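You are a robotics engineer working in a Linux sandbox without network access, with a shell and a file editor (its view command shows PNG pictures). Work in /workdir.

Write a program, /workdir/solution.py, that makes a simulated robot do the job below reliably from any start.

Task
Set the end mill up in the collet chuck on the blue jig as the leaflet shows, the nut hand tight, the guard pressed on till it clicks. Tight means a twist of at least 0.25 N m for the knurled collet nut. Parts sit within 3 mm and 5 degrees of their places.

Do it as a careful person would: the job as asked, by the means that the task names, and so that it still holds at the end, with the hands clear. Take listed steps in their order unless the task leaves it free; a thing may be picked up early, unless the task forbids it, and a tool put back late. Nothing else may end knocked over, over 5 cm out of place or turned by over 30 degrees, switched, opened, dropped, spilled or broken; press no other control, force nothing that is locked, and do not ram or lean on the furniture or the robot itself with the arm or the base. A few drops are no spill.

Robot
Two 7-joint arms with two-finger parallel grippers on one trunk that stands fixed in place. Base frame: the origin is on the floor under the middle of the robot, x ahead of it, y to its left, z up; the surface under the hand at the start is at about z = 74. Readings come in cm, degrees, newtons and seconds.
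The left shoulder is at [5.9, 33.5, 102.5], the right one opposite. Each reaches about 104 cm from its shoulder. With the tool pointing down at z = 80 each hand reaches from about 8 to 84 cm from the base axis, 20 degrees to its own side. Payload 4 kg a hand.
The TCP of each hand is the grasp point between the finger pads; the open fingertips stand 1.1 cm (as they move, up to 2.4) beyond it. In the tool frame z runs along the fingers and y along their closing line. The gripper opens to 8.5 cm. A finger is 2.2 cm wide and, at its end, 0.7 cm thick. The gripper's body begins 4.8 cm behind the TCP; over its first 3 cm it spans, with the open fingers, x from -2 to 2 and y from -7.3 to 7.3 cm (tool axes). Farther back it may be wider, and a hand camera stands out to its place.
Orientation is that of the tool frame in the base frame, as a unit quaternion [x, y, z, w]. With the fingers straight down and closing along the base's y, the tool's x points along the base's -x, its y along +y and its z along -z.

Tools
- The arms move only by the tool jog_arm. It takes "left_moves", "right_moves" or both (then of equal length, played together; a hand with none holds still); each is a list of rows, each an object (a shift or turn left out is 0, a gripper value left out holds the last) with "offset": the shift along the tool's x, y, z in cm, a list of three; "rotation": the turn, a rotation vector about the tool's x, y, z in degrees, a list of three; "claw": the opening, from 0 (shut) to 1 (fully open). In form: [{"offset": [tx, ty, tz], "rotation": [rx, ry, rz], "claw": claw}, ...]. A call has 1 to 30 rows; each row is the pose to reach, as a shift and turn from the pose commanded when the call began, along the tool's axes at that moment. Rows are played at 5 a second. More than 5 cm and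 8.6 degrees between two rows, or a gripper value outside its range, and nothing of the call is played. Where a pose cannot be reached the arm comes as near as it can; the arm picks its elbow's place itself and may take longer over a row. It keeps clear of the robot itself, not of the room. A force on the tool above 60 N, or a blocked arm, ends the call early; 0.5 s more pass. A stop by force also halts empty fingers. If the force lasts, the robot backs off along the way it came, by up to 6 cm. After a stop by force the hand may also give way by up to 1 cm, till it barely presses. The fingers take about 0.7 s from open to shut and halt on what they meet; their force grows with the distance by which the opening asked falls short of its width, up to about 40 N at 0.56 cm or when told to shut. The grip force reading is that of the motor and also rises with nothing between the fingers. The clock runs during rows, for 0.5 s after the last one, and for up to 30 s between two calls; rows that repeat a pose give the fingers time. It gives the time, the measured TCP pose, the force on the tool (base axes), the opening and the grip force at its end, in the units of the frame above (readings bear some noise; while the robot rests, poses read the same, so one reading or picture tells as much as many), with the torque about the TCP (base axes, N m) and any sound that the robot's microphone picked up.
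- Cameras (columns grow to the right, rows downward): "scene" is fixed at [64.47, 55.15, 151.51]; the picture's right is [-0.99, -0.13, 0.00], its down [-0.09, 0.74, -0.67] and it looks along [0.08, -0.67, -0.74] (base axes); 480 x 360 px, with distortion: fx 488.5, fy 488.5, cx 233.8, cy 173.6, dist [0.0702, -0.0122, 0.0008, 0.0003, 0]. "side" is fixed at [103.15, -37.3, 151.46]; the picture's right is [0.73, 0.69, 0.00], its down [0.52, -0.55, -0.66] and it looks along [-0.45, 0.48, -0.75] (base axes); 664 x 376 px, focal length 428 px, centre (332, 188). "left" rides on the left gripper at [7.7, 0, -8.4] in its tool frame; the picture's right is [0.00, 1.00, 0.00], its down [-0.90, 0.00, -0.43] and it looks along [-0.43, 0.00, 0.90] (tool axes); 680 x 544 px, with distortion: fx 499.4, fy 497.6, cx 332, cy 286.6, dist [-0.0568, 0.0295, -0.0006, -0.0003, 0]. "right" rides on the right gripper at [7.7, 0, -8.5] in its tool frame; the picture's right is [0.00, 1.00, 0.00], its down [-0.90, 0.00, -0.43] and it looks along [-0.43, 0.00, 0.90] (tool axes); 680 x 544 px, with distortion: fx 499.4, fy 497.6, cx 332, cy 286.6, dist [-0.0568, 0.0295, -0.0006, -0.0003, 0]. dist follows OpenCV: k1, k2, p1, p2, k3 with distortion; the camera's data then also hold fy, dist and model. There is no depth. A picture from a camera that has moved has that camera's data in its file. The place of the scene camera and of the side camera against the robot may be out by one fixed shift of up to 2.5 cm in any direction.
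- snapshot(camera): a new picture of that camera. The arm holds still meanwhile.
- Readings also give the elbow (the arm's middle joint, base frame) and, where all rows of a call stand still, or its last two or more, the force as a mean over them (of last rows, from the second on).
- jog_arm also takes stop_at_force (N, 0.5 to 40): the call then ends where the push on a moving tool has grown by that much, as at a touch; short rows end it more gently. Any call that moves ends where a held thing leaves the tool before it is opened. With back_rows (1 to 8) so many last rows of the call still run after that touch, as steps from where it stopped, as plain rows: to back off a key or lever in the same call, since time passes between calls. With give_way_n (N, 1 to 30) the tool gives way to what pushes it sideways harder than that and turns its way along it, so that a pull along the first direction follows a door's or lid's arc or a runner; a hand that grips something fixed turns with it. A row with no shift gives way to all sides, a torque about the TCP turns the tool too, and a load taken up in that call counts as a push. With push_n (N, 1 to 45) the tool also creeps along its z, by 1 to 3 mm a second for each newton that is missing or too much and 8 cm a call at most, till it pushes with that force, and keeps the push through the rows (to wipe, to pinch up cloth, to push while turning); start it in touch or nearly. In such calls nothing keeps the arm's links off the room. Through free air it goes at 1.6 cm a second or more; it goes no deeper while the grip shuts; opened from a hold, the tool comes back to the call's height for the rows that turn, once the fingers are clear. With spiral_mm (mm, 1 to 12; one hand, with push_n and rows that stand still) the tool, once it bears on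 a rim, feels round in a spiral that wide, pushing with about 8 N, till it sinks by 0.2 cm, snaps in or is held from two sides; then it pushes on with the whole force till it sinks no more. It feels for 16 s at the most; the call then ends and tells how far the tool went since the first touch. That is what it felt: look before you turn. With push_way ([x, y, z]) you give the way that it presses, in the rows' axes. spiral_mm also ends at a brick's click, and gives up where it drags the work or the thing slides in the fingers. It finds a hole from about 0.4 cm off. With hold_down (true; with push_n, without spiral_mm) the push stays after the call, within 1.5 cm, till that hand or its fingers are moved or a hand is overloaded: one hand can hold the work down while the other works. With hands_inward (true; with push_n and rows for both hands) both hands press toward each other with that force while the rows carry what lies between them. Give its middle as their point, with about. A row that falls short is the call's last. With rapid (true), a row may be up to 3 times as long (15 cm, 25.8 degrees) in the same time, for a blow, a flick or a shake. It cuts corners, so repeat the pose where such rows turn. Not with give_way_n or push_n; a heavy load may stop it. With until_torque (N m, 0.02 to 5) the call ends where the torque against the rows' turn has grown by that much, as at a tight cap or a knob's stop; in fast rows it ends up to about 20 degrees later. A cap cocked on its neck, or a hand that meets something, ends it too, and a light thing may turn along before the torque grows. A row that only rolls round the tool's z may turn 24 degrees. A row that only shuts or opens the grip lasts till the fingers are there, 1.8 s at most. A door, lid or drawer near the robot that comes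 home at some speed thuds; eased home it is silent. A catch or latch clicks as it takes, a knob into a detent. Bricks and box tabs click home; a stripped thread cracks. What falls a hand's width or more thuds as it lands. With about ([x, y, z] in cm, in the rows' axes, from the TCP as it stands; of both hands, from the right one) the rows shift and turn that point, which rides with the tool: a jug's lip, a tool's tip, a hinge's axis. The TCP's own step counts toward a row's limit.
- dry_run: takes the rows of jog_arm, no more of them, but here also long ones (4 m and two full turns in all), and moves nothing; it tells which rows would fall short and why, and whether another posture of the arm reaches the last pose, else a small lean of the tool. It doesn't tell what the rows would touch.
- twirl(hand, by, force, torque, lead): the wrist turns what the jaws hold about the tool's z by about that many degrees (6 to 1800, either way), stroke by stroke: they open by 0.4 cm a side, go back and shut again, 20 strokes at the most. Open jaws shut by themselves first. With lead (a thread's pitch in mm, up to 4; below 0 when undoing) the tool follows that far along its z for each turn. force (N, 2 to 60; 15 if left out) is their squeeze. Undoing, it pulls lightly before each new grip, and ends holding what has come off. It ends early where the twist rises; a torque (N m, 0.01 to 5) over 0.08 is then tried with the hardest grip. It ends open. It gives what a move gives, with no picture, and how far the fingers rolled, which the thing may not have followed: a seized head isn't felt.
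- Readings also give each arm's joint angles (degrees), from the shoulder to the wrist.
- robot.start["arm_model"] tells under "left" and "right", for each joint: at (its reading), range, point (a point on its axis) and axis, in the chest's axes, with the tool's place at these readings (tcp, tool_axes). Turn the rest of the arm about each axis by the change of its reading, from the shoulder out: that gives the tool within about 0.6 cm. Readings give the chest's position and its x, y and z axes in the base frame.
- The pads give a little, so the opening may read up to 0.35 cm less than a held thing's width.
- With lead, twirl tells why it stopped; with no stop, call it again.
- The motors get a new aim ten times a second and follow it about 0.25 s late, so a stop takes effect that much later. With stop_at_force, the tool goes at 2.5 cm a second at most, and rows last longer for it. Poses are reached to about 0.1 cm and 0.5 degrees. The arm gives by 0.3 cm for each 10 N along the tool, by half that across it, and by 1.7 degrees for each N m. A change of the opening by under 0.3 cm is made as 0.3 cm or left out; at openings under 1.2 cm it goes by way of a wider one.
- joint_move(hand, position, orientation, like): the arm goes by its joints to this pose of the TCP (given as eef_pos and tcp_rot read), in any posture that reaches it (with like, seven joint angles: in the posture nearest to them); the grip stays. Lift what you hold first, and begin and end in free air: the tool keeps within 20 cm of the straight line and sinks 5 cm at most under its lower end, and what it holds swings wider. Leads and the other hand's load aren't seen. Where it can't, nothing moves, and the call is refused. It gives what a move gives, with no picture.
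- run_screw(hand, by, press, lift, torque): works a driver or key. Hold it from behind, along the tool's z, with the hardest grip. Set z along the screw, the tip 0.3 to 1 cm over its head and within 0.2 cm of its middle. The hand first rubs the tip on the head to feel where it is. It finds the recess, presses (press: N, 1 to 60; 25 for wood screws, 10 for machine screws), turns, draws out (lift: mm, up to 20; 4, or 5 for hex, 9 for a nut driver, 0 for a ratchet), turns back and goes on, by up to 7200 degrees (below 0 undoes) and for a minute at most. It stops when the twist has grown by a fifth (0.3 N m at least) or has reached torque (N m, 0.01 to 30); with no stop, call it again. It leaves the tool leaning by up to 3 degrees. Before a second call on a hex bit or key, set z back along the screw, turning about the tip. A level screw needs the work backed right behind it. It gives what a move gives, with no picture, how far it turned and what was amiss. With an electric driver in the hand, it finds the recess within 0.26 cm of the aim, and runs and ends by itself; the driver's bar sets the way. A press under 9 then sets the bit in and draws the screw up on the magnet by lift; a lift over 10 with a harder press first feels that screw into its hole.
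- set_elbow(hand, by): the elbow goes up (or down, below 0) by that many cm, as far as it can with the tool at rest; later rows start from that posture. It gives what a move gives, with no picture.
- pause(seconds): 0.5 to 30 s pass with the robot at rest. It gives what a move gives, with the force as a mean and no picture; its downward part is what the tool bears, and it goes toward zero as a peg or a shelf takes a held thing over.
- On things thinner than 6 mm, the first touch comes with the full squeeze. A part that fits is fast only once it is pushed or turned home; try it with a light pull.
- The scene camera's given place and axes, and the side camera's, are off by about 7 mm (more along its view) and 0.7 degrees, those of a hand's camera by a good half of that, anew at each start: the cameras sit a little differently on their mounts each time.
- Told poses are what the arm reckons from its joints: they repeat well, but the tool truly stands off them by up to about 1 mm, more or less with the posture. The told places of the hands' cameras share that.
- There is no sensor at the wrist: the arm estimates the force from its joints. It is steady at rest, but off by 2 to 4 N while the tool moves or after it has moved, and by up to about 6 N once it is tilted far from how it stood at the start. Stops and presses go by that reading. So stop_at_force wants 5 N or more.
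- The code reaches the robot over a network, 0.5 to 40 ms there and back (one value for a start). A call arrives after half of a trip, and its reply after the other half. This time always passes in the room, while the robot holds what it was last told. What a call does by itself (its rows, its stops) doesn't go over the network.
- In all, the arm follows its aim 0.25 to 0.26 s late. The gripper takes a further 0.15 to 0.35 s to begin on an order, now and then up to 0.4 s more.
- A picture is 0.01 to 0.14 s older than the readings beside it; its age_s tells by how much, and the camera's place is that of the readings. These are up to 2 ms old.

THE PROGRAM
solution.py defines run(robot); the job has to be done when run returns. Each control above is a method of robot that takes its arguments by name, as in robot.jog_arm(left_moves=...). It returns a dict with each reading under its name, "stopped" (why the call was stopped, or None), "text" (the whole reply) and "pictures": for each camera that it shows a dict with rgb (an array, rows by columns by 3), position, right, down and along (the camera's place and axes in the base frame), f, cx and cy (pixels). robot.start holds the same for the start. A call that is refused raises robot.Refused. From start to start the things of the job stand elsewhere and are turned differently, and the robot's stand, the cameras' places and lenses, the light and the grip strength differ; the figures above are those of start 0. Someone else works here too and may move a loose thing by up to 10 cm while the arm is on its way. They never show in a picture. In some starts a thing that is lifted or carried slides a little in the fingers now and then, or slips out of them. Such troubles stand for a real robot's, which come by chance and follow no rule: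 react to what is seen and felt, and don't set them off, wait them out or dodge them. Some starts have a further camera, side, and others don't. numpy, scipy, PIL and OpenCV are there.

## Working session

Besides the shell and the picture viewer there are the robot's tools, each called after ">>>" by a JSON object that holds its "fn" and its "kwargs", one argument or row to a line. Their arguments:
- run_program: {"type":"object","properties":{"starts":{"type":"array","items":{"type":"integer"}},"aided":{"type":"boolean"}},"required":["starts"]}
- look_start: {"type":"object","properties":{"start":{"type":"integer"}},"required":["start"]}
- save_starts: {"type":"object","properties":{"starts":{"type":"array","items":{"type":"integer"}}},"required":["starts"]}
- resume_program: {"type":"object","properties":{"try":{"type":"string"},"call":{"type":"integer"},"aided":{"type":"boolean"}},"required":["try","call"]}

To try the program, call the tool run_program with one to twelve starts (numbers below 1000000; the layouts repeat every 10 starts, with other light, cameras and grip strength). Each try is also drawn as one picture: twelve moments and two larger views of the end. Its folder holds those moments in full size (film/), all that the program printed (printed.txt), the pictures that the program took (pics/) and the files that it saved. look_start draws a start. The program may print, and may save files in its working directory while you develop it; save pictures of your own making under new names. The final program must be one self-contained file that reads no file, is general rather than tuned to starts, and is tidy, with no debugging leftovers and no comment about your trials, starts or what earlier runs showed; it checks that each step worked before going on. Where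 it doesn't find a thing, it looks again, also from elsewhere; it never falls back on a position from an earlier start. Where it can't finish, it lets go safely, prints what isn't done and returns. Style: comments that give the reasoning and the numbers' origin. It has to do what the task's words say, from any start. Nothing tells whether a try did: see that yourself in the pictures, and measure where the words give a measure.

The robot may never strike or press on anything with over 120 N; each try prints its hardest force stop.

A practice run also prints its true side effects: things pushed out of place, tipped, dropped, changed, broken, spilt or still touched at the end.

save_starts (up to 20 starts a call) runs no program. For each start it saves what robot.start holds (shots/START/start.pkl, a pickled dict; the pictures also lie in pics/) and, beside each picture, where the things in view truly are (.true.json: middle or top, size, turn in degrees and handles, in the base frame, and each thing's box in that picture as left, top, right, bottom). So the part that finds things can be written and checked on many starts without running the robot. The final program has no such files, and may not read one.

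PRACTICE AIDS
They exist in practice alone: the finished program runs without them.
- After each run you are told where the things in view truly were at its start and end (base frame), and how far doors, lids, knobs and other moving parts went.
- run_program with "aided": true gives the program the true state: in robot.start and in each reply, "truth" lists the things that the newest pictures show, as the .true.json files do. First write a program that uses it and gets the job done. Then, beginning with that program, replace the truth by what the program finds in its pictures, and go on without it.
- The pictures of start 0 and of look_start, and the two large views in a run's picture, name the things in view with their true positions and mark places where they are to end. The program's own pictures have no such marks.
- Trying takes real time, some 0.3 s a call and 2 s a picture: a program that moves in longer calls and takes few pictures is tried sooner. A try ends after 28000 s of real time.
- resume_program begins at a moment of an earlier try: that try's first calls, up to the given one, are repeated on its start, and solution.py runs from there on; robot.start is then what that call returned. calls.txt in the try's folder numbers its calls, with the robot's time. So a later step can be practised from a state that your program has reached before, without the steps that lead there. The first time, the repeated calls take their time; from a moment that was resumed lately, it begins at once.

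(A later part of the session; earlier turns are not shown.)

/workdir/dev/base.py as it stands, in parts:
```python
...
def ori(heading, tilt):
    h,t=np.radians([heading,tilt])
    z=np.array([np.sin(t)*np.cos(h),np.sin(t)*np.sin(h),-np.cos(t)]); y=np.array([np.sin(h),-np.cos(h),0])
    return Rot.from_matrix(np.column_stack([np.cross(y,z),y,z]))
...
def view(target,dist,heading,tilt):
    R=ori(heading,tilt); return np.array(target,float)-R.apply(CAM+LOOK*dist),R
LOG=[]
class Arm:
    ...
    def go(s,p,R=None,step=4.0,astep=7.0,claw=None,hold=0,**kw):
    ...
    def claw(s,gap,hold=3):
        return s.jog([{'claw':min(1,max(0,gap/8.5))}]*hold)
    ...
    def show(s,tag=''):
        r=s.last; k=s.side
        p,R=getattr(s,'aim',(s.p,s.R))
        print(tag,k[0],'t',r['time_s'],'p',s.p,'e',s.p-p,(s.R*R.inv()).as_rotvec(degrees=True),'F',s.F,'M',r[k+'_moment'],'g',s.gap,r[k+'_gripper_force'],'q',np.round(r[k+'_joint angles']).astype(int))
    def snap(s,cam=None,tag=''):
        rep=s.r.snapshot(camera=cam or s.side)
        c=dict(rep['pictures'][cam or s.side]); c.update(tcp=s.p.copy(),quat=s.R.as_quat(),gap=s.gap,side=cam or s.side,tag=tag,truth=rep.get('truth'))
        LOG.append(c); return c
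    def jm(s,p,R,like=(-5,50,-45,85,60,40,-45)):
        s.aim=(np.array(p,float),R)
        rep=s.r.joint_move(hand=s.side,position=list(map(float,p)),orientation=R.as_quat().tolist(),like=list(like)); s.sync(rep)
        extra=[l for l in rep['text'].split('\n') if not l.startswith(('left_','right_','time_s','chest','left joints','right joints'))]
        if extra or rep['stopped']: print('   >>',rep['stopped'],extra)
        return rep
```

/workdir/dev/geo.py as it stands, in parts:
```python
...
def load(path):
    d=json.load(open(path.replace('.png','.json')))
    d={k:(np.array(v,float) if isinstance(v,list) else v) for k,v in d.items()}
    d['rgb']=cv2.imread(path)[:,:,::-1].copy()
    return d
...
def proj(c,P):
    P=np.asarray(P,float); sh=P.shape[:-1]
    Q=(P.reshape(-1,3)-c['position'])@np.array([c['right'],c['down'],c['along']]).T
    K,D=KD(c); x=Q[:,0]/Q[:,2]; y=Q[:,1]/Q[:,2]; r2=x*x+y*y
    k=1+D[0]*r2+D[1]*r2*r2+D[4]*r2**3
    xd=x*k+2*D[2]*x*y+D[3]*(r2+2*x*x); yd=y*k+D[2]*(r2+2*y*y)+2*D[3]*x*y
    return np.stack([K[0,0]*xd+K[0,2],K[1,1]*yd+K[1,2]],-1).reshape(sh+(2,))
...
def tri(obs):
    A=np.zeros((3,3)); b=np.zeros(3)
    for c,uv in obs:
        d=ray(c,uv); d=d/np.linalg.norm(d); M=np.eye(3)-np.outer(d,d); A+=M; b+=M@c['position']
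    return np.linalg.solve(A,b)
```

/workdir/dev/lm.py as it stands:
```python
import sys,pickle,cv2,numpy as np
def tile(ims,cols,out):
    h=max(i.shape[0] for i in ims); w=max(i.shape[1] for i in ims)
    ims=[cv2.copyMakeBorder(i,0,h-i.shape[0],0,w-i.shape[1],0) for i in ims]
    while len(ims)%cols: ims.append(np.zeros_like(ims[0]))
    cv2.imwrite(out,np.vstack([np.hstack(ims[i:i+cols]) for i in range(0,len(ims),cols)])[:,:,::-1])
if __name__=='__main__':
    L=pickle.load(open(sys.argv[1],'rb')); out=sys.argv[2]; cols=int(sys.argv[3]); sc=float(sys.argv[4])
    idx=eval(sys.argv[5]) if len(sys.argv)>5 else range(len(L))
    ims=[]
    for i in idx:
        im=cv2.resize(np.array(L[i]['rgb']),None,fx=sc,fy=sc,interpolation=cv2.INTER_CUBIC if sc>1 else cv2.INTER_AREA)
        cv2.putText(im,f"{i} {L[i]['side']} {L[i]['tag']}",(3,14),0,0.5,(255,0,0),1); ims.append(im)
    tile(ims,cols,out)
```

View /tmp/a.png

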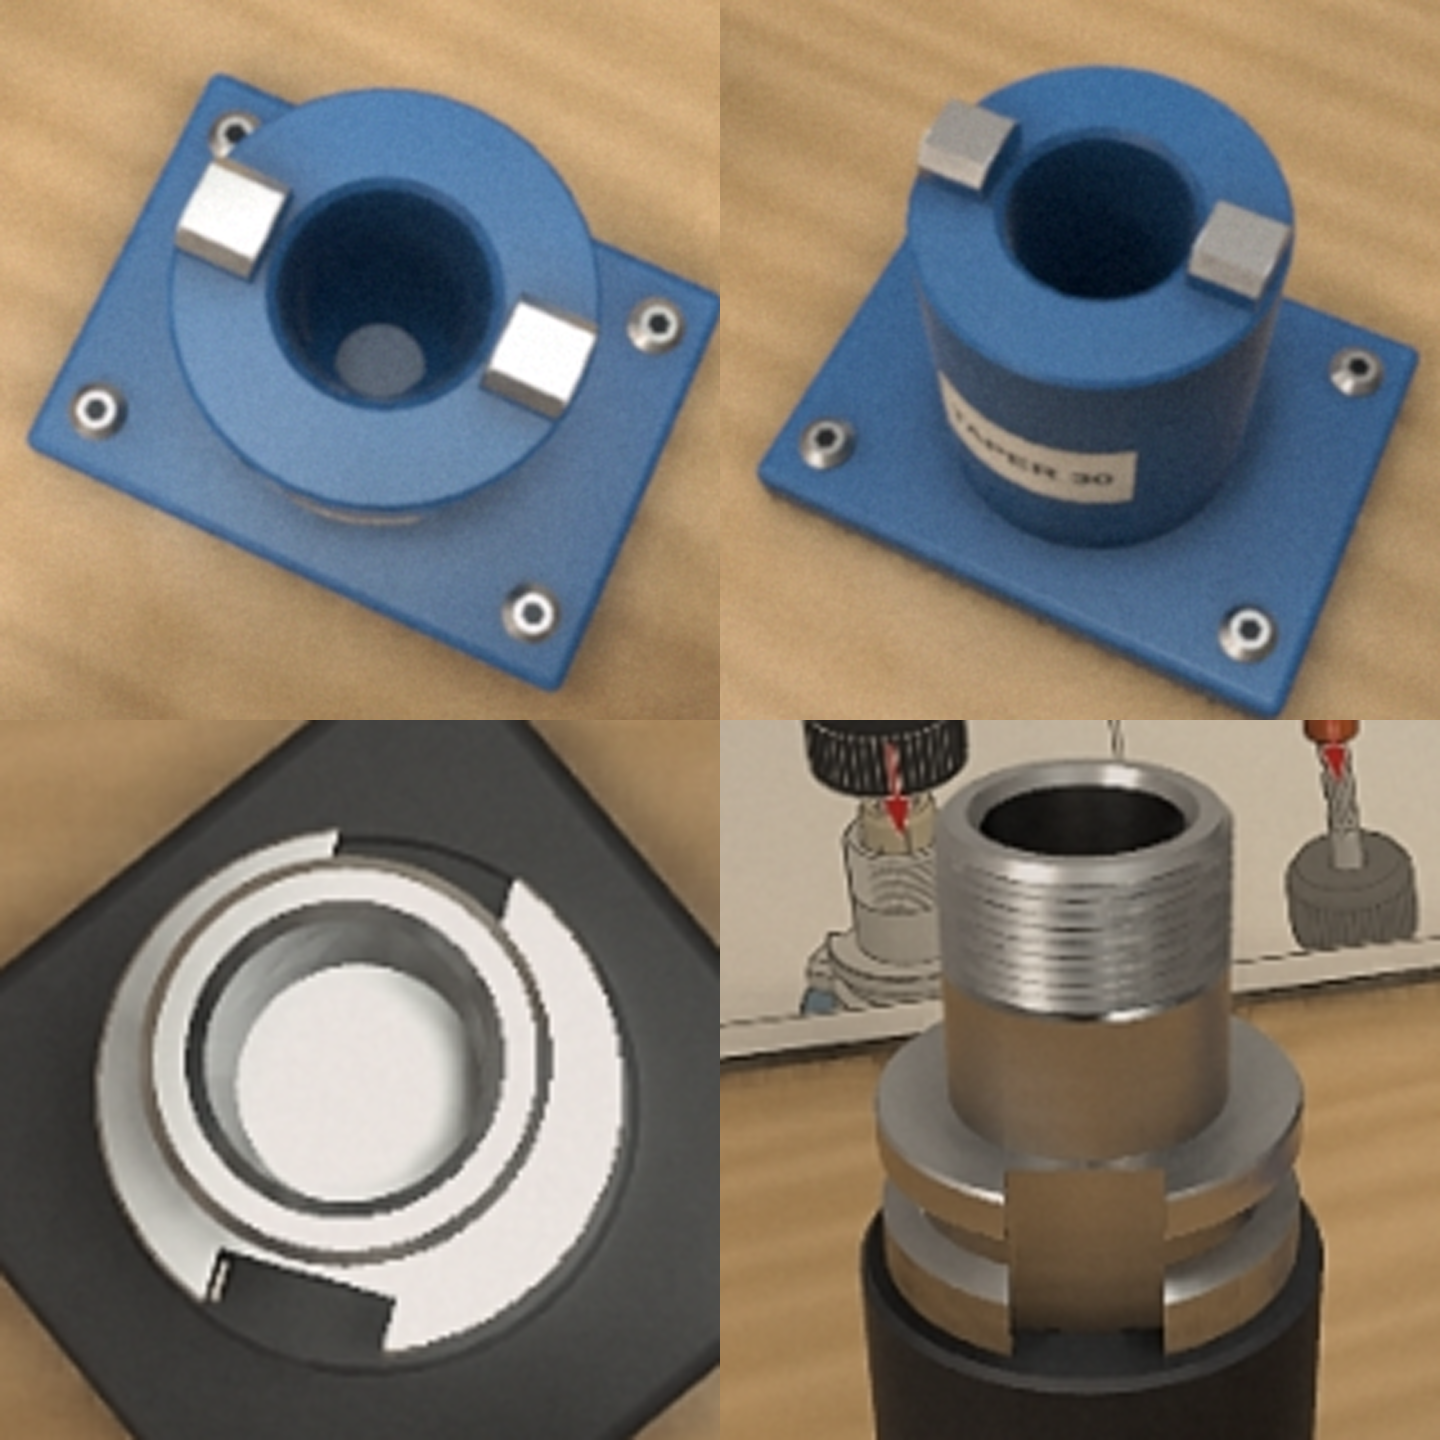

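```bash
cd /workdir; cat > dev/ba.py <<'EOF'
import sys; sys.path.insert(0,'/workdir/dev')
from geo import *
from lm import tile
from scipy.optimize import least_squares
from scipy.spatial.transform import Rotation as Rot
from scipy.ndimage import map_coordinates
np.set_printoptions(suppress=True,precision=3,linewidth=200)
def cor(c,m,d=np.zeros(3)):
    A=np.array([c['right'],c['down'],c['along']]).T; u,_,vt=np.linalg.svd(A); A=u@vt
    B=A@Rot.from_rotvec(m[3:6],degrees=True).as_matrix()
    o=dict(c); o.update(position=c['position']+A@m[:3]+d,right=B[:,0],down=B[:,1],along=B[:,2]); return o
def dot(c,uv,R=9):
    g=cv2.cvtColor(np.array(c['rgb']),cv2.COLOR_RGB2GRAY).astype(np.float32)
    d=cv2.GaussianBlur(g,(0,0),4.5)-cv2.GaussianBlur(g,(0,0),1.8)
    u,v=np.round(uv).astype(int); w=d[v-R:v+R+1,u-R:u+R+1]
    if w.shape!=(2*R+1,2*R+1): return None
    j,i=np.unravel_index(w.argmax(),w.shape); v+=j-R; u+=i-R
    f=lambda a,b,c:0.5*(a-c)/(a-2*b+c)
    return np.array([u+f(*d[v,u-1:u+2]),v+f(*d[v-1:v+2,u])]),d[v,u]
EOF
python3 - <<'EOF'
import sys; sys.path.insert(0,'dev')
from ba import *
L=pickle.load(open('runs/004_start0/log.pkl','rb')); M=pickle.load(open('runs/003_start0/log.pkl','rb'))
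def px(x,y,c,h,o=(0,0)): return np.array([c[0]-h+(x-o[0])*2*h/720,c[1]-h+(y-o[1])*2*h/720])
S=[]
for a,b in [((96,410),(826,438)),((532,612),(1250,630)),((658,324),(1358,368))]:
    S.append(tri([(L[3],px(*a,(325,295),140)),(L[6],px(*b,(325,305),140,(720,0)))])); print(S[-1])
print('key',tri([(L[3],px(232,217,(325,295),140)),(L[6],px(968,140,(325,305),140,(720,0)))]),tri([(L[3],px(540,352,(325,295),140)),(L[6],px(1240,243,(325,305),140,(720,0)))]))
for a,b in [((27,440),(757,470)),((555,693),(1275,715)),((722,298),(1420,355))]:
    print('corner',tri([(L[3],px(*a,(325,295),140)),(L[6],px(*b,(325,305),140,(720,0)))]))
print('top',tri([(L[3],px(385,298,(325,295),140)),(L[6],px(1100,226,(325,305),140,(720,0)))]))
EOF
```

```text
[69.566  6.782 75.655]
[69.591 -2.971 75.523]
[76.099 -2.97  75.483]
key [72.847  4.316 83.633] [72.905 -0.549 83.604]
corner [68.405  7.899 75.25 ]
corner [68.31  -4.061 75.275]
corner [77.41  -4.127 74.761]
top [72.887  1.887 82.535]
```

```bash
cd /workdir; cat > dev/ba1.py <<'EOF'
from ba import *
L=pickle.load(open('../runs/004_start0/log.pkl','rb')); M=pickle.load(open('../runs/003_start0/log.pkl','rb'))
V=[(c,0) for c in L[2:10]]+[(c,1) for c in M[25:33]]
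# x,y,yaw, sx,sy,sz, bx,by,bz, R,zt, bias, mounts(12), per-view shift
x0=np.r_[72.85,1.9,0, 3.3,4.9,75.6, 4.5,6.0,75.2, 3.2,82.8, 0, np.zeros(12), np.zeros(3*len(V))]
ang=np.radians(np.arange(0,360,4)); s=np.linspace(-.85,.85,24)
def model(x):
    Rz=Rot.from_euler('z',x[2],degrees=True).as_matrix(); o=np.array([x[0],x[1],0])
    scr=np.array([[a*x[3],b*x[4],x[5]] for a in(-1,1) for b in(-1,1)])@Rz.T+o
    P=[np.c_[x[9]*np.cos(ang),x[9]*np.sin(ang),0*ang+x[10]]]; N=[np.c_[np.cos(ang),np.sin(ang),0*ang]]
    for a in(-1,1):
        P.append(np.c_[0*s+a*x[6],s*x[7],0*s+x[8]]); N.append(np.tile([a,0,0],(len(s),1)))
        P.append(np.c_[s*x[6],0*s+a*x[7],0*s+x[8]]); N.append(np.tile([0,a,0],(len(s),1)))
    return scr,np.vstack(P)@Rz.T+o,np.vstack(N)@Rz.T
def cam(x,i): return cor(V[i][0],x[12+6*V[i][1]:18+6*V[i][1]],x[24+3*i:27+3*i])
x=x0
for rng in (10,5,3,2):
    obs=[]; scr,P,N=model(x)
    for i,(c0,k) in enumerate(V):
        c=cam(x,i); rgb=cv2.GaussianBlur(np.array(c['rgb']).astype(np.float32),(0,0),0.8); B=rgb[...,2]-rgb[...,0]
        uv=proj(c,P); T=np.cross([0,0,1],N); t=proj(c,P+.01*T)-uv; n=np.c_[t[:,1],-t[:,0]]; n/=np.linalg.norm(n,axis=1)[:,None]
        n*=np.sign(((proj(c,P+.01*N)-uv)*n).sum(1))[:,None]
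        d=np.arange(-rng-3,rng+3.01,.25); q=uv[:,None]+n[:,None]*d[None,:,None]
        pr=map_coordinates(B,[q[...,1],q[...,0]],order=1); g=pr[:,:-8]-pr[:,8:]; j=g[:,8:-8].argmax(1)+8; I=np.arange(len(j))
        face=((c['position']-P)*N).sum(1)<0.3
        ok=face&(pr[I,j-4]>15)&(pr[I,j+12]<-35)
        a,b,cc=g[I,j-2],g[I,j],g[I,j+2]; off=d[j+4]+0.5*0.5*(a-cc)/np.minimum(a-2*b+cc,-1e-6)
        ds=[]
        for k2,p in enumerate(scr):
            r=dot(c,proj(c,p),max(rng,3))
            if r is not None and r[1]>25: ds.append((k2,r[0]))
        obs.append((ok,uv+n*off[:,None],n,ds))
    def f(x,parts=False):
        scr,P,N=model(x); r=[]; st=[]
        for i,(ok,e,n,ds) in enumerate(obs):
            c=cam(x,i); a=((proj(c,P[ok])-e[ok])*n[ok]).sum(1)+x[11]; b=np.array([proj(c,scr[k])-u for k,u in ds]).ravel()
            r+= [a*0.5,b*2]; st.append((len(a),np.median(abs(a)).round(2),len(b)//2,np.median(abs(b)).round(2)))
        if parts: return st
        return np.concatenate(r+[x[24:]/0.15,x[12:24]/1])
    x=least_squares(f,x,loss='soft_l1',f_scale=0.4,max_nfev=15).x
    print(x[:12],x[12:18],x[18:24])
for i,s_ in enumerate(f(x,True)): print(i,[float(a) for a in s_],x[24+3*i:27+3*i])
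np.save('/tmp/ba0.npy',x)
EOF
cd dev; python3 ba1.py
```

```text
[72.948  1.966  0.067  3.203  4.808 75.642  4.473  5.956 75.174  3.266 82.691  0.019] [-0.107  0.028  0.436  0.242  0.337 -0.109] [-0.052  0.072 -0.38   0.244  1.337  0.185]
[72.972  1.96   0.009  3.207  4.81  75.582  4.479  5.975 75.102  3.226 82.727 -0.042] [-0.129  0.043  0.476  0.277  0.403 -0.057] [ 0.533  0.106 -0.358  0.328  0.207  0.363]
[72.974  1.96   0.168  3.207  4.81  75.575  4.479  5.975 75.084  3.209 82.752 -0.004] [-0.124  0.025  0.482  0.24   0.391 -0.21 ] [ 0.615  0.07  -0.351  0.257  0.042  0.216]
[72.974  1.96   0.169  3.206  4.808 75.575  4.476  5.972 75.078  3.204 82.755  0.051] [-0.119  0.016  0.49   0.221  0.381 -0.213] [ 0.615  0.062 -0.345  0.242  0.04   0.216]
0 [102.0, 0.09, 2.0, 0.06] [ 0.025 -0.012  0.007]
1 [96.0, 0.08, 4.0, 0.08] [0.035 0.006 0.007]
2 [100.0, 0.08, 4.0, 0.06] [ 0.008 -0.014  0.021]
3 [73.0, 0.11, 3.0, 0.07] [ 0.041 -0.01  -0.019]
4 [83.0, 0.11, 3.0, 0.05] [-0.02   0.039 -0.015]
5 [62.0, 0.11, 3.0, 0.09] [-0.032  0.013 -0.041]
6 [85.0, 0.11, 4.0, 0.1] [-0.039 -0.005  0.014]
7 [84.0, 0.11, 4.0, 0.04] [-0.02  0.01  0.  ]
8 [83.0, 0.08, 4.0, 0.07] [-0.022  0.036  0.003]
9 [105.0, 0.07, 4.0, 0.09] [-0.004 -0.005 -0.007]
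10 [106.0, 0.08, 4.0, 0.03] [-0.012  0.015 -0.004]
11 [106.0, 0.1, 4.0, 0.12] [0.009 0.009 0.002]
12 [93.0, 0.08, 3.0, 0.06] [ 0.013 -0.004  0.007]
13 [62.0, 0.16, 3.0, 0.05] [ 0.004 -0.022  0.008]
14 [88.0, 0.1, 4.0, 0.08] [ 0.012 -0.044 -0.007]
15 [108.0, 0.09, 4.0, 0.06] [ 0.003 -0.01   0.02 ]
```

```bash
cd /workdir
cat >> dev/base.py <<'EOF'
def tip(g): return 1.1+np.sqrt(5.73**2-(g/2-.46)**2)-4.3
def grip(top,depth,dia,h,t=30,x=-0.5):
    R=ori(h,t); return np.array(top,float)-[0,0,depth]-R.apply([x,0,tip(dia)]),R
def things(c,names=None):
    T=c['truth']; T=T['things'] if isinstance(T,dict) else T
    return {t['name']:t for t in T}
def tr(c,*names):
    T=things(c)
    for n,t in T.items():
        if any(k in n for k in names): print('      T',n,t['centre'],t['yaw'],t['tilt'],t['foot_top_z'])
UP=np.array([0,0,1.])
EOF
cat > dev/e2.py <<'EOF'
def run(robot):
    L=Arm(robot,'left'); R=Arm(robot,'right')
    PL=([55,28,104],ori(-10,30)); PR=([55,-28,104],ori(10,30))
    L.jm(*PL); R.jm(*PR)
    J=np.array([73,2,0.])
    p,o=grip([74.9,21.2,88],2.4,3.0,15)
    L.go(p+5*UP,o,claw=5.5/8.5); L.snap(tag='pre'); L.go(p,step=2); L.claw(0,4); L.show('grip'); L.snap(tag='grip')
    L.go(p+10*UP,step=2); L.show('lift'); tr(L.snap(tag='lift'),'taper')
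    p,o=grip(J+[0,0,88],2.4,3.0,15-64)
    L.go(p+10*UP,o,step=3); L.show('over'); tr(L.snap(tag='over'),'taper')
    L.go(p+2*UP,step=1,stop_at_force=8); L.show('in'); tr(L.snap(tag='in'),'taper')
    L.go(p-.5*UP,step=.2,stop_at_force=10); L.show('seat'); tr(L.snap(tag='seat'),'taper')
    L.claw(5.5); L.go(L.p+6*UP); tr(L.snap(tag='done'),'taper')
    L.go(*view(J+[0,0,90],24,-60,75),claw=1); L.show('obs'); L.snap(tag='obs')
    for name,top,depth,dia,ztop in [('collet',[68.7,-11.5,79.2],1.3,2.0,88.8),('mill',[69.5,-17.4,83.3],3.5,1.0,93.9)]:
        p,o=grip(top,depth,dia,10)
        R.go(p+14*UP,o,claw=(dia+1.6)/8.5); R.go(p+5*UP); R.snap(tag='pre'); R.go(p,step=2,stop_at_force=8); R.claw(0,4); R.show('grip'); tr(R.snap(tag='grip'),name)
        R.go(p+15*UP,step=2); R.show('lift'); tr(R.snap(tag='lift'),name)
        p,o=grip(J+[0,0,ztop],depth,dia,30)
        R.go(p+8*UP,o,step=3); R.go(p+4.5*UP,o,step=3);R.show('over'); tr(R.snap(tag='over'),name); L.snap(tag='over')
        R.go(p-.5*UP,step=.2,stop_at_force=7); R.show('seat'); tr(R.snap(tag='seat'),name); L.snap(tag='seat')
        R.claw(dia+1.6); R.go(R.p+8*UP); tr(R.snap(tag='done'),name);  L.snap(tag='done')
    pickle.dump(LOG,open('log.pkl','wb'))
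EOF
cat dev/base.py dev/e2.py > solution.py; python3 - <<'EOF'
import pickle
L=pickle.load(open('/workdir/runs/004_start0/log.pkl','rb')); print(L[12]['truth'])
EOF
```

```text
[{'name': 'taper holder', 'centre': [74.9, 21.2, 81.8], 'size': [4.3, 4.6, 12.3], 'yaw': -26.0, 'tilt': 0, 'foot_top_z': [75.7, 88.0]}, {'name': 'collet', 'centre': [68.7, -11.5, 77.3], 'size': [2.0, 2.0, 3.8], 'yaw': -83.0, 'tilt': 0, 'foot_top_z': [75.4, 79.2]}, {'name': 'long end mill', 'centre': [69.5, -17.4, 78.8], 'size': [1.0, 1.0, 8.9], 'yaw': -83.0, 'tilt': 0, 'foot_top_z': [74.4, 83.3]}, {'name': 'knurled collet nut', 'centre': [59.6, -6.4, 75.3], 'size': [4.2, 4.2, 2.6], 'yaw': -118.0, 'tilt': 0, 'foot_top_z': [74.0, 76.6]}, {'name': 'tip guard', 'centre': [70.2, -23.4, 77.2], 'size': [1.8, 1.8, 3.6], 'yaw': -83.0, 'tilt': 0, 'foot_top_z': [75.4, 79.0]}, {'name': 'collet block', 'centre': [69.5, -17.4, 75.3], 'size': [17.0, 5.0, 2.6], 'yaw': -83.0, 'tilt': 0, 'foot_top_z': [74.0, 76.6]}, {'name': 'holder stand', 'centre': [74.9, 21.2, 78.4], 'size': [10.0, 10.0, 8.8], 'yaw': -61.0, 'tilt': 0, 'foot_top_z': [74.0, 82.8]}, {'name': 'leaflet', 'centre': [100.8, -0.4, 87.3], 'size': [42.0, 19.3, 26.5], 'yaw': -101.0, 'tilt': 0, 'foot_top_z': [74.0, 100.5]}]
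```

>>> {"fn": "run_program", "kwargs": {
  "starts": [0],
  "aided": true
}}

```text
start 0: the program ran to its end; ended at 84 s after 58 calls; force stops 0; side effects: none; picture: runs/005_start0/film.png
truly, at the start (base frame, cm): taper holder middle [74.9, 21.2, 81.8], turned -26.0 degrees; collet middle [68.7, -11.5, 77.3], turned -83.0 degrees; long end mill middle [69.5, -17.4, 78.8], turned -83.0 degrees; knurled collet nut middle [59.6, -6.4, 75.3], turned -118.0 degrees; tip guard middle [70.2, -23.4, 77.2], turned -83.0 degrees; collet block middle [69.5, -17.4, 75.3], turned -83.0 degrees; holder stand middle [74.9, 21.2, 78.4], turned -61.0 degrees
truly, at the end (base frame, cm): taper holder middle [74.8, 21.2, 81.8], turned -46.0 degrees; collet middle [72.9, 2.0, 80.1], turned -88.0 degrees; long end mill middle [73.0, 2.0, 79.7], turned -63.0 degrees; knurled collet nut middle [59.6, -6.4, 75.3], turned -118.0 degrees; tip guard middle [70.1, -23.3, 77.2], turned -83.0 degrees; holder stand middle [74.8, 21.2, 78.4], turned -61.0 degrees; collet block middle [69.4, -17.3, 75.3], turned -83.0 degrees; leaflet middle [100.8, -0.4, 87.3], turned -101.0 degrees
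  59  11  28]
grip r t 47.0 p [ 67.91 -11.71  80.27] e [ 0.02 -0.07 -0.05] [0. 0. 0.] F [0.9 1.4 0.4] M [-0.23, 0.14, -0.16] g 1.98 39.9 q [  8  49 -22  94  71  22 -72]
      T collet [68.7, -11.5, 77.3] -83.0 0 [75.4, 79.2]
      T knurled collet nut [59.6, -6.4, 75.3] -118.0 0 [74.0, 76.6]
      T collet block [69.5, -17.4, 75.3] -83.0 0 [74.0, 76.6]
lift r t 49.2 p [ 67.92 -11.59  95.34] e [0.03 0.05 0.02] [-0.12  0.1  -0.03] F [1.4 0.6 0.4] M [-0.13, 0.43, -0.05] g 1.98 39.7 q [ -2  40 -41  86  52  42 -49]
      T collet [68.7, -11.4, 92.4] -83.0 0 [90.4, 94.3]
      T knurled collet nut [59.6, -6.4, 75.3] -118.0 0 [74.0, 76.6]
      T collet block [69.4, -17.4, 75.3] -83.0 0 [74.0, 76.6]
over r t 51.9 p [72.26  1.59 94.52] e [-0.03 -0.    0.1 ] [-0.27 -0.07  0.16] F [ 1.7  0.2 -0.9] M [-0.31, 0.14, -0.04] g 1.95 39.7 q [  7  53 -48  64  50  50 -25]
      T collet [72.9, 2.1, 91.5] -70.0 1 [89.6, 93.5]
      T knurled collet nut [59.6, -6.4, 75.3] -118.0 0 [74.0, 76.6]
      T collet block [69.4, -17.4, 75.3] -83.0 0 [74.0, 76.6]
seat r t 57.8 p [72.3  1.5 89.3] e [ 0.01 -0.09 -0.12] [-0.03  0.11  0.01] F [2.1 1.  1.5] M [-0.39, 0.52, 0.27] g 1.95 40.1 q [  7  56 -45  68  54  44 -29]
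      T collet [73.0, 2.0, 86.3] -70.0 0 [84.4, 88.2]
      T knurled collet nut [59.6, -6.4, 75.3] -118.0 0 [74.0, 76.6]
      T collet block [69.4, -17.4, 75.3] -83.0 0 [74.0, 76.6]
      T collet [72.9, 2.0, 80.1] -88.0 2 [78.1, 82.0]
      T knurled collet nut [59.6, -6.4, 75.3] -118.0 0 [74.0, 76.6]
      T collet block [69.4, -17.4, 75.3] -83.0 0 [74.0, 76.6]
grip r t 69.3 p [ 68.68 -17.51  82.18] e [-0.    0.03 -0.06] [0. 0. 0.] F [0.9 0.5 0.9] M [-0.2, 0.35, 0.03] g 0.99 39.8 q [ -1  47 -26  96  68  21 -64]
      T long end mill [69.4, -17.3, 78.9] -83.0 0 [74.4, 83.3]
lift r t 71.6 p [ 68.65 -17.59  97.26] e [-0.03 -0.05  0.02] [0. 0. 0.] F [ 1.2  1.4 -0.4] M [-0.21, 0.12, -0.26] g 0.99 39.7 q [-11  38 -44  86  49  42 -41]
      T long end mill [69.4, -17.4, 93.9] -83.0 0 [89.5, 98.4]
over r t 74.8 p [72.33  1.57 97.33] e [ 0.05 -0.01 -0.01] [0.05 0.01 0.24] F [0.4 0.  0.3] M [0.14, 0.05, 0.14] g 0.99 39.8 q [  6  52 -50  61  49  53 -24]
      T long end mill [72.9, 2.0, 94.0] -63.0 0 [89.5, 98.4]
seat r t 80.4 p [72.29  1.6  92.4 ] e [0.01 0.02 0.06] [0. 0. 0.] F [ 2.6  0.9 -0.2] M [0.0, 0.33, 0.39] g 0.99 39.8 q [  7  54 -47  66  51  47 -27]
      T long end mill [72.9, 2.0, 89.1] -63.0 0 [84.6, 93.5]
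      T long end mill [73.0, 2.0, 79.7] -63.0 3 [75.2, 84.1]
```

```bash
cd /workdir; head -22 runs/005_start0/printed.txt | cut -c1-260 ; python3 dev/lm.py runs/005_start0/log.pkl /tmp/a.png 4 0.7 '[0,1,2,3,7,11,12,20]'
```

```text
grip l t 23.2 p [74.18 20.92 87.97] e [ 0.04 -0.08  0.01] [-0.09 -0.15 -0.02] F [-1.   0.3  0.9] M [-0.04, 0.06, -0.31] g 2.91 39.5 q [  2  48 -28  79  58  43 -71]
   >> stopped in row 5 (left hand): the held thing left the tool; the commanded pose is now the measured one ['stopped in row 5 (left hand): the held thing left the tool; the commanded pose is now the measured one']
lift l t 24.9 p [74.13 21.05 97.97] e [-0.01  0.05  0.01] [0. 0. 0.] F [ 0.5  2.1 -0.3] M [-0.14, 0.19, -0.44] g 0.0 30.9 q [ -1  42 -34  72  51  55 -60]
      T taper holder [74.8, 21.2, 81.8] -46.0 0 [75.7, 88.0]
over l t 27.5 p [72.47  2.61 97.94] e [-0.02  0.02 -0.02] [ 0.04 -0.11 -0.17] F [ 0.4 -0.5 -1.7] M [0.16, 0.19, -0.29] g 0.0 31.2 q [ -5  56 -62  60  45  56   5]
      T taper holder [74.8, 21.2, 81.8] -46.0 0 [75.7, 88.0]
in l t 31.3 p [72.54  2.62 89.91] e [ 0.05  0.03 -0.05] [-0.07  0.19  0.11] F [-0.2  0.3 -0.2] M [0.02, 0.2, -0.12] g 0.0 31.4 q [ -6  61 -58  67  49  46   2]
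      T taper holder [74.8, 21.2, 81.8] -46.0 0 [75.7, 88.0]
seat l t 34.5 p [72.49  2.55 87.48] e [ 0.   -0.04  0.02] [0. 0. 0.] F [ 1.4  0.6 -0.4] M [0.1, 0.29, -0.02] g 0.0 31.2 q [ -5  62 -56  69  50  44   1]
      T taper holder [74.8, 21.2, 81.8] -46.0 0 [75.7, 88.0]
      T taper holder [74.8, 21.2, 81.8] -46.0 0 [75.7, 88.0]
obs l t 39.7 p [67.05 12.43 95.95] e [ 0.1  -0.04 -0.  ] [ 0.33 -0.18 -0.05] F [ 3.4 -1.2 -1.5] M [0.15, 0.15, -0.68] g 8.51 0.0 q [-46  85 -85 102  59  11  28]
grip r t 47.0 p [ 67.91 -11.71  80.27] e [ 0.02 -0.07 -0.05] [0. 0. 0.] F [0.9 1.4 0.4] M [-0.23, 0.14, -0.16] g 1.98 39.9 q [  8  49 -22  94  71  22 -72]
      T collet [68.7, -11.5, 77.3] -83.0 0 [75.4, 79.2]
      T knurled collet nut [59.6, -6.4, 75.3] -118.0 0 [74.0, 76.6]
      T collet block [69.5, -17.4, 75.3] -83.0 0 [74.0, 76.6]
lift r t 49.2 p [ 67.92 -11.59  95.34] e [0.03 0.05 0.02] [-0.12  0.1  -0.03] F [1.4 0.6 0.4] M [-0.13, 0.43, -0.05] g 1.98 39.7 q [ -2  40 -41  86  52  42 -49]
      T collet [68.7, -11.4, 92.4] -83.0 0 [90.4, 94.3]
      T knurled collet nut [59.6, -6.4, 75.3] -118.0 0 [74.0, 76.6]
      T collet block [69.4, -17.4, 75.3] -83.0 0 [74.0, 76.6]
over r t 51.9 p [72.26  1.59 94.52] e [-0.03 -0.    0.1 ] [-0.27 -0.07  0.16] F [ 1.7  0.2 -0.9] M [-0.31, 0.14, -0.04] g 1.95 39.7 q [  7  53 -48  64  50  50 -25]
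      T collet [72.9, 2.1, 91.5] -70.0 1 [89.6, 93.5]
```

View /tmp/a.png

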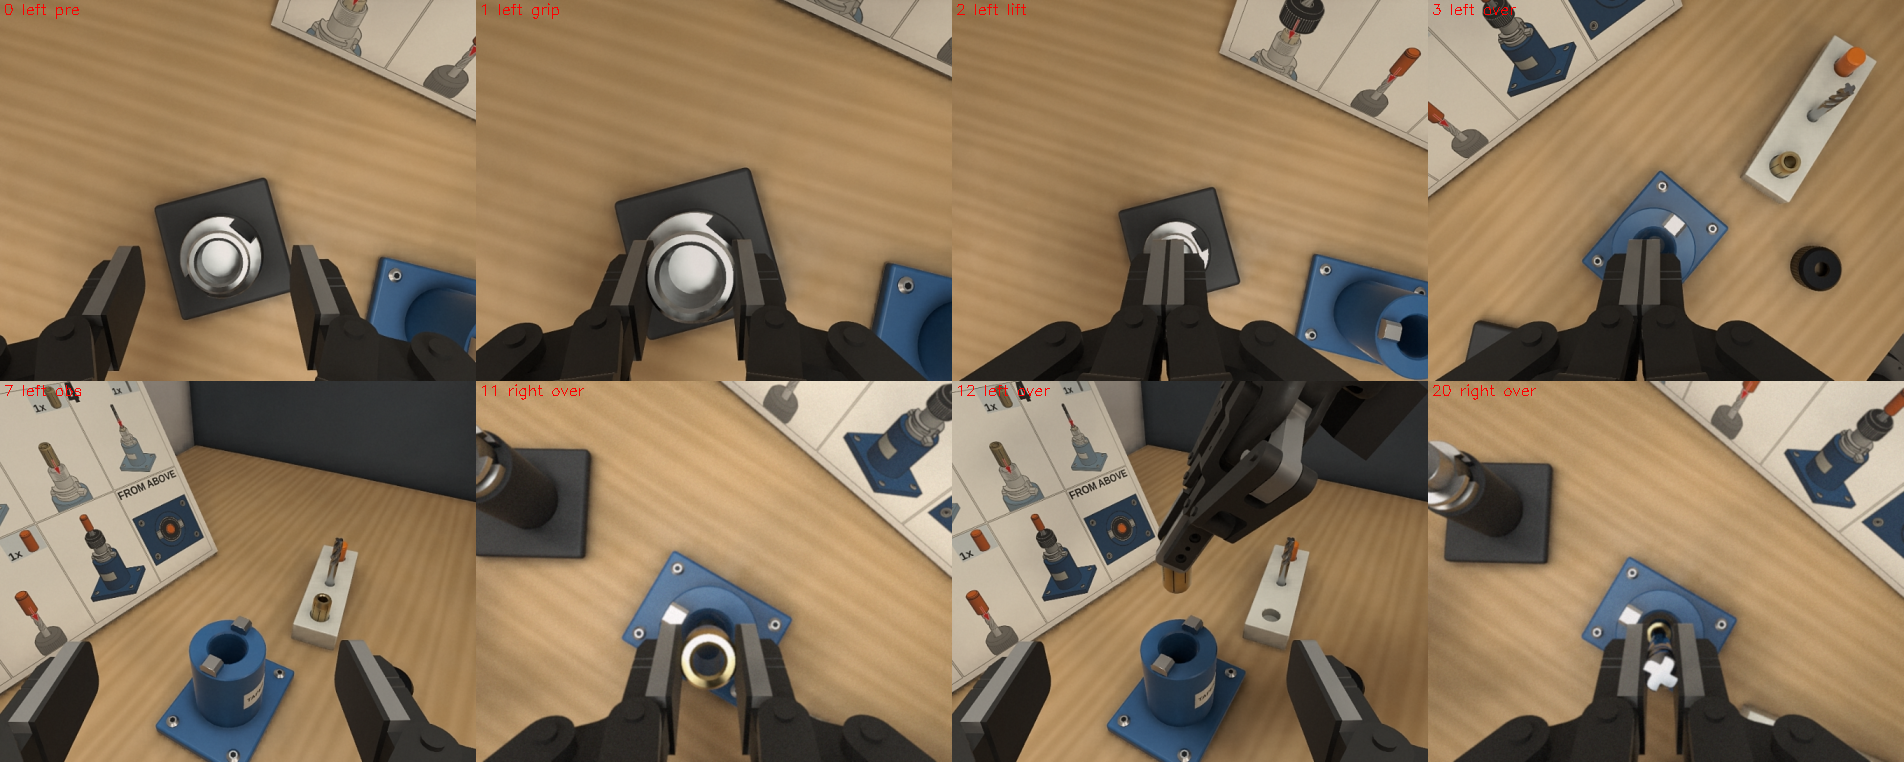

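```bash
cd /workdir; cat > dev/e2.py <<'EOF'
def run(robot):
    L=Arm(robot,'left'); R=Arm(robot,'right')
    PL=([55,28,104],ori(-10,30)); PR=([55,-28,104],ori(10,30))
    L.jm(*PL); R.jm(*PR)
    J=np.array([73,2,0.])
    H=np.array(things(robot.start)['taper holder']['centre']); H[2]=88
    R.go(*view(H,26,65,75))
    for k in range(3):
        H=np.array(things(R.snap())['taper holder']['centre']); H[2]=88
        p,o=grip(H,2.4,3.0,-10)
        L.go(p+5*UP,o,claw=5.5/8.5); L.go(p,step=2); L.claw(0,4); L.show('grip'); tr(R.snap(tag='grip'),'taper')
        for dz in (2,4,6,9,12):
            L.go(p+dz*UP,step=2); L.show('lift'); tr(R.snap(tag='lift'),'taper')
        L.go(p+0.1*UP,step=1,stop_at_force=10); L.claw(5.5); L.go(p+5*UP)
    pickle.dump(LOG,open('log.pkl','wb'))
EOF
cat dev/base.py dev/e2.py > solution.py
```

```text
(no output)
```

>>> {"fn": "run_program", "kwargs": {
  "starts": [0,4],
  "aided": true
}}

```text
start 0: the program ran to its end; ended at 76 s after 57 calls; force stops 0; side effects: none; picture: runs/006_start0/film.png
truly, at the start (base frame, cm): taper holder middle [74.9, 21.2, 81.8], turned -26.0 degrees; collet middle [68.7, -11.5, 77.3], turned -83.0 degrees; long end mill middle [69.5, -17.4, 78.8], turned -83.0 degrees; knurled collet nut middle [59.6, -6.4, 75.3], turned -118.0 degrees; tip guard middle [70.2, -23.4, 77.2], turned -83.0 degrees; collet block middle [69.5, -17.4, 75.3], turned -83.0 degrees; holder stand middle [74.9, 21.2, 78.4], turned -61.0 degrees
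truly, at the end (base frame, cm): taper holder middle [73.6, 21.4, 81.8], turned -27.0 degrees; collet middle [68.7, -11.5, 77.3], turned -83.0 degrees; long end mill middle [69.5, -17.4, 78.8], turned -83.0 degrees; knurled collet nut middle [59.6, -6.4, 75.3], turned -118.0 degrees; tip guard middle [70.2, -23.4, 77.2], turned -83.0 degrees; holder stand middle [73.6, 21.4, 78.4], turned -61.0 degrees; collet block middle [69.5, -17.4, 75.3], turned -83.0 degrees; leaflet middle [100.8, -0.4, 87.3], turned -101.0 degrees
 0.03 0.21] [-0.03 -0.36 -0.  ] F [ 1.   1.4 -5. ] M [-0.04, 0.36, -0.39] g 2.88 39.5 q [-13  45 -41  83  50  37 -36]
      T taper holder [73.8, 21.4, 86.0] -24.0 0 [79.9, 92.2]
lift l t 46.3 p [72.9  21.45 93.93] e [-0.03 -0.09 -0.03] [0.12 0.13 0.04] F [ 1.   0.3 -7. ] M [0.06, 0.21, -0.3] g 2.88 39.7 q [-13  44 -42  82  48  40 -34]
      T taper holder [73.7, 21.3, 87.3] -25.0 1 [81.2, 93.5]
lift l t 47.3 p [72.91 21.58 96.93] e [-0.02  0.04 -0.03] [0. 0. 0.] F [ 0.2  1.  -5.7] M [0.09, -0.02, -0.46] g 2.88 40.0 q [-14  42 -44  79  46  44 -31]
      T taper holder [73.7, 21.5, 90.4] -25.0 1 [84.2, 96.6]
lift l t 48.3 p [ 72.95  21.6  100.05] e [0.02 0.06 0.09] [-0.09 -0.13 -0.15] F [-0.4 -0.8 -6.2] M [0.37, -0.07, -0.23] g 2.88 39.5 q [-15  41 -46  76  43  48 -28]
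      T taper holder [73.7, 21.5, 93.5] -25.0 1 [87.3, 99.7]
grip l t 61.1 p [72.92 21.43 88.02] e [-0.01 -0.01  0.06] [ 0.03 -0.03 -0.12] F [-0.3  1.7 -0.6] M [-0.35, 0.26, -0.47] g 2.88 39.4 q [-10  47 -35  86  51  31 -39]
      T taper holder [73.7, 21.3, 81.8] -25.0 0 [75.7, 88.0]
lift l t 62.0 p [72.98 21.41 90.07] e [ 0.05 -0.03  0.11] [ 0.12 -0.48  0.28] F [-0.8  0.7  1. ] M [0.16, 0.21, -0.23] g 2.88 13.9 q [-11  45 -38  85  52  34 -38]
      T taper holder [73.6, 21.3, 81.8] -27.0 0 [75.7, 88.0]
lift l t 63.6 p [72.88 21.48 91.88] e [-0.05  0.04 -0.08] [ 0.07  0.47 -0.11] F [ 0.8  0.7 -5.3] M [0.17, 0.3, -0.13] g 2.88 40.3 q [-12  44 -40  84  49  36 -36]
      T taper holder [73.5, 21.4, 83.6] -27.0 0 [77.5, 89.8]
lift l t 64.8 p [72.97 21.47 93.89] e [ 0.04  0.03 -0.07] [0. 0. 0.] F [ 0.3  0.3 -5.2] M [0.19, 0.22, -0.3] g 2.88 39.7 q [-13  43 -41  82  47  39 -34]
      T taper holder [73.6, 21.4, 85.6] -27.0 0 [79.5, 91.8]
lift l t 65.9 p [72.94 21.38 96.99] e [ 0.01 -0.06  0.03] [0. 0. 0.] F [ 0.   1.5 -6. ] M [-0.07, 0.05, -0.25] g 2.88 39.1 q [-14  42 -43  79  45  43 -31]
      T taper holder [73.6, 21.3, 88.7] -27.0 0 [82.6, 94.9]
lift l t 67.7 p [72.79 21.39 99.92] e [-0.14 -0.05 -0.04] [-0.12 -0.1  -0.03] F [ 0.2  1.1 -5.5] M [0.13, 0.14, -0.25] g 2.88 39.6 q [-14  40 -44  76  42  47 -28]
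      T taper holder [73.4, 21.3, 91.7] -27.0 0 [85.5, 97.8]
   >> stopped in row 12 (left hand): the force on the tool changed by as much as was asked; the commanded pose now lies on the row's line, as far along as the tool got ["stopped in row 12 (left hand): the force on the tool changed by as much as was asked; the commanded pose now lies on the row's line, as far along as the tool got"]

start 4: the program ran to its end; ended at 75 s after 57 calls; force stops 0; side effects: none; picture: runs/006_start4/film.png
truly, at the start (base frame, cm): taper holder middle [71.7, 22.3, 81.8], turned -89.0 degrees; collet middle [70.7, -13.5, 77.3], turned -98.0 degrees; long end mill middle [69.9, -19.4, 78.8], turned -98.0 degrees; knurled collet nut middle [62.1, -22.7, 75.3], turned -81.0 degrees; tip guard middle [69.1, -25.4, 77.2], turned -98.0 degrees; holder stand middle [71.7, 22.3, 78.4], turned -124.0 degrees; collet block middle [69.9, -19.4, 75.3], turned -98.0 degrees
truly, at the end (base frame, cm): taper holder middle [72.0, 22.5, 81.8], turned -86.0 degrees; collet middle [70.7, -13.5, 77.3], turned -98.0 degrees; long end mill middle [69.9, -19.4, 78.8], turned -98.0 degrees; knurled collet nut middle [62.1, -22.7, 75.3], turned -81.0 degrees; tip guard middle [69.1, -25.4, 77.2], turned -98.0 degrees; holder stand middle [72.0, 22.5, 78.4], turned -124.0 degrees; leaflet middle [93.2, -4.5, 87.3], turned -96.0 degrees; collet block middle [69.9, -19.4, 75.3], turned -98.0 degrees
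-43]
      T taper holder [71.9, 22.4, 81.8] -86.0 0 [75.7, 88.0]
lift l t 45.1 p [71.04 22.64 90.  ] e [0.01 0.1  0.04] [0.01 0.14 0.01] F [-2.1  1.6 -6.3] M [-0.28, -0.57, 0.04] g 2.92 44.9 q [-14  44 -39  89  53  33 -40]
      T taper holder [71.9, 22.6, 83.8] -86.0 0 [77.6, 90.0]
lift l t 45.8 p [71.01 22.52 91.87] e [-0.02 -0.02 -0.09] [ 0.01  0.11 -0.  ] F [-0.3  1.2 -5.9] M [-0.17, -0.16, 0.06] g 2.92 44.8 q [-15  43 -41  88  51  35 -38]
      T taper holder [71.9, 22.5, 85.7] -86.0 0 [79.5, 91.8]
lift l t 47.5 p [71.06 22.51 94.01] e [ 0.03 -0.03  0.05] [-0.01 -0.11  0.  ] F [-0.4  0.5 -5.6] M [-0.05, -0.04, 0.02] g 2.92 44.6 q [-16  42 -43  86  49  38 -36]
      T taper holder [71.9, 22.4, 87.8] -86.0 0 [81.7, 94.0]
lift l t 48.6 p [71.   22.56 96.85] e [-0.03  0.02 -0.11] [0. 0. 0.] F [-1.2  1.2 -4.6] M [-0.08, -0.1, 0.02] g 2.92 44.9 q [-17  40 -45  84  46  42 -32]
      T taper holder [71.8, 22.5, 90.7] -86.0 0 [84.5, 96.8]
lift l t 49.5 p [ 71.04  22.57 100.05] e [0.01 0.03 0.09] [0. 0. 0.] F [-0.7  1.5 -6. ] M [-0.34, -0.21, 0.03] g 2.92 44.9 q [-18  39 -49  81  45  47 -30]
      T taper holder [71.9, 22.5, 93.9] -86.0 0 [87.7, 100.0]
grip l t 61.3 p [71.07 22.48 87.99] e [-0.06 -0.06  0.03] [ 0.11 -0.01  0.03] F [-2.   1.1  1.6] M [-0.27, -0.26, -0.05] g 2.92 45.2 q [-13  45 -37  90  56  30 -43]
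      T taper holder [71.9, 22.4, 81.8] -86.0 0 [75.7, 88.0]
lift l t 62.8 p [71.21 22.62 90.03] e [0.08 0.08 0.07] [-0.11  0.01 -0.03] F [-1.1  2.  -4.6] M [-0.22, -0.14, -0.01] g 2.88 44.5 q [-14  44 -40  89  53  33 -40]
      T taper holder [72.1, 22.6, 83.9] -86.0 0 [77.7, 90.0]
lift l t 63.5 p [71.15 22.53 91.84] e [ 0.02 -0.01 -0.12] [0.12 0.13 0.04] F [-2.4  2.6 -5.9] M [-0.38, -0.41, -0.08] g 2.88 44.9 q [-15  43 -41  88  51  35 -38]
      T taper holder [72.0, 22.5, 85.7] -86.0 0 [79.6, 91.9]
lift l t 65.2 p [71.11 22.49 93.95] e [-0.02 -0.05 -0.01] [-0.12 -0.13 -0.04] F [-0.5  1.9 -5.7] M [-0.21, 0.0, -0.03] g 2.88 44.7 q [-16  42 -43  86  49  38 -35]
      T taper holder [71.9, 22.4, 87.8] -86.0 0 [81.6, 94.0]
lift l t 66.1 p [71.07 22.51 96.94] e [-0.06 -0.03 -0.02] [0.01 0.14 0.01] F [-1.5  2.  -5.6] M [-0.43, -0.34, 0.08] g 2.88 45.2 q [-17  40 -45  84  46  42 -32]
      T taper holder [71.9, 22.5, 90.8] -86.0 0 [84.7, 97.0]
lift l t 67.0 p [71.13 22.59 99.98] e [0.   0.05 0.02] [0. 0. 0.] F [-1.4  2.3 -5.4] M [-0.19, -0.19, -0.16] g 2.88 44.8 q [-18  39 -48  80  44  46 -30]
      T taper holder [72.0, 22.5, 93.9] -86.0 0 [87.7, 100.0]
```

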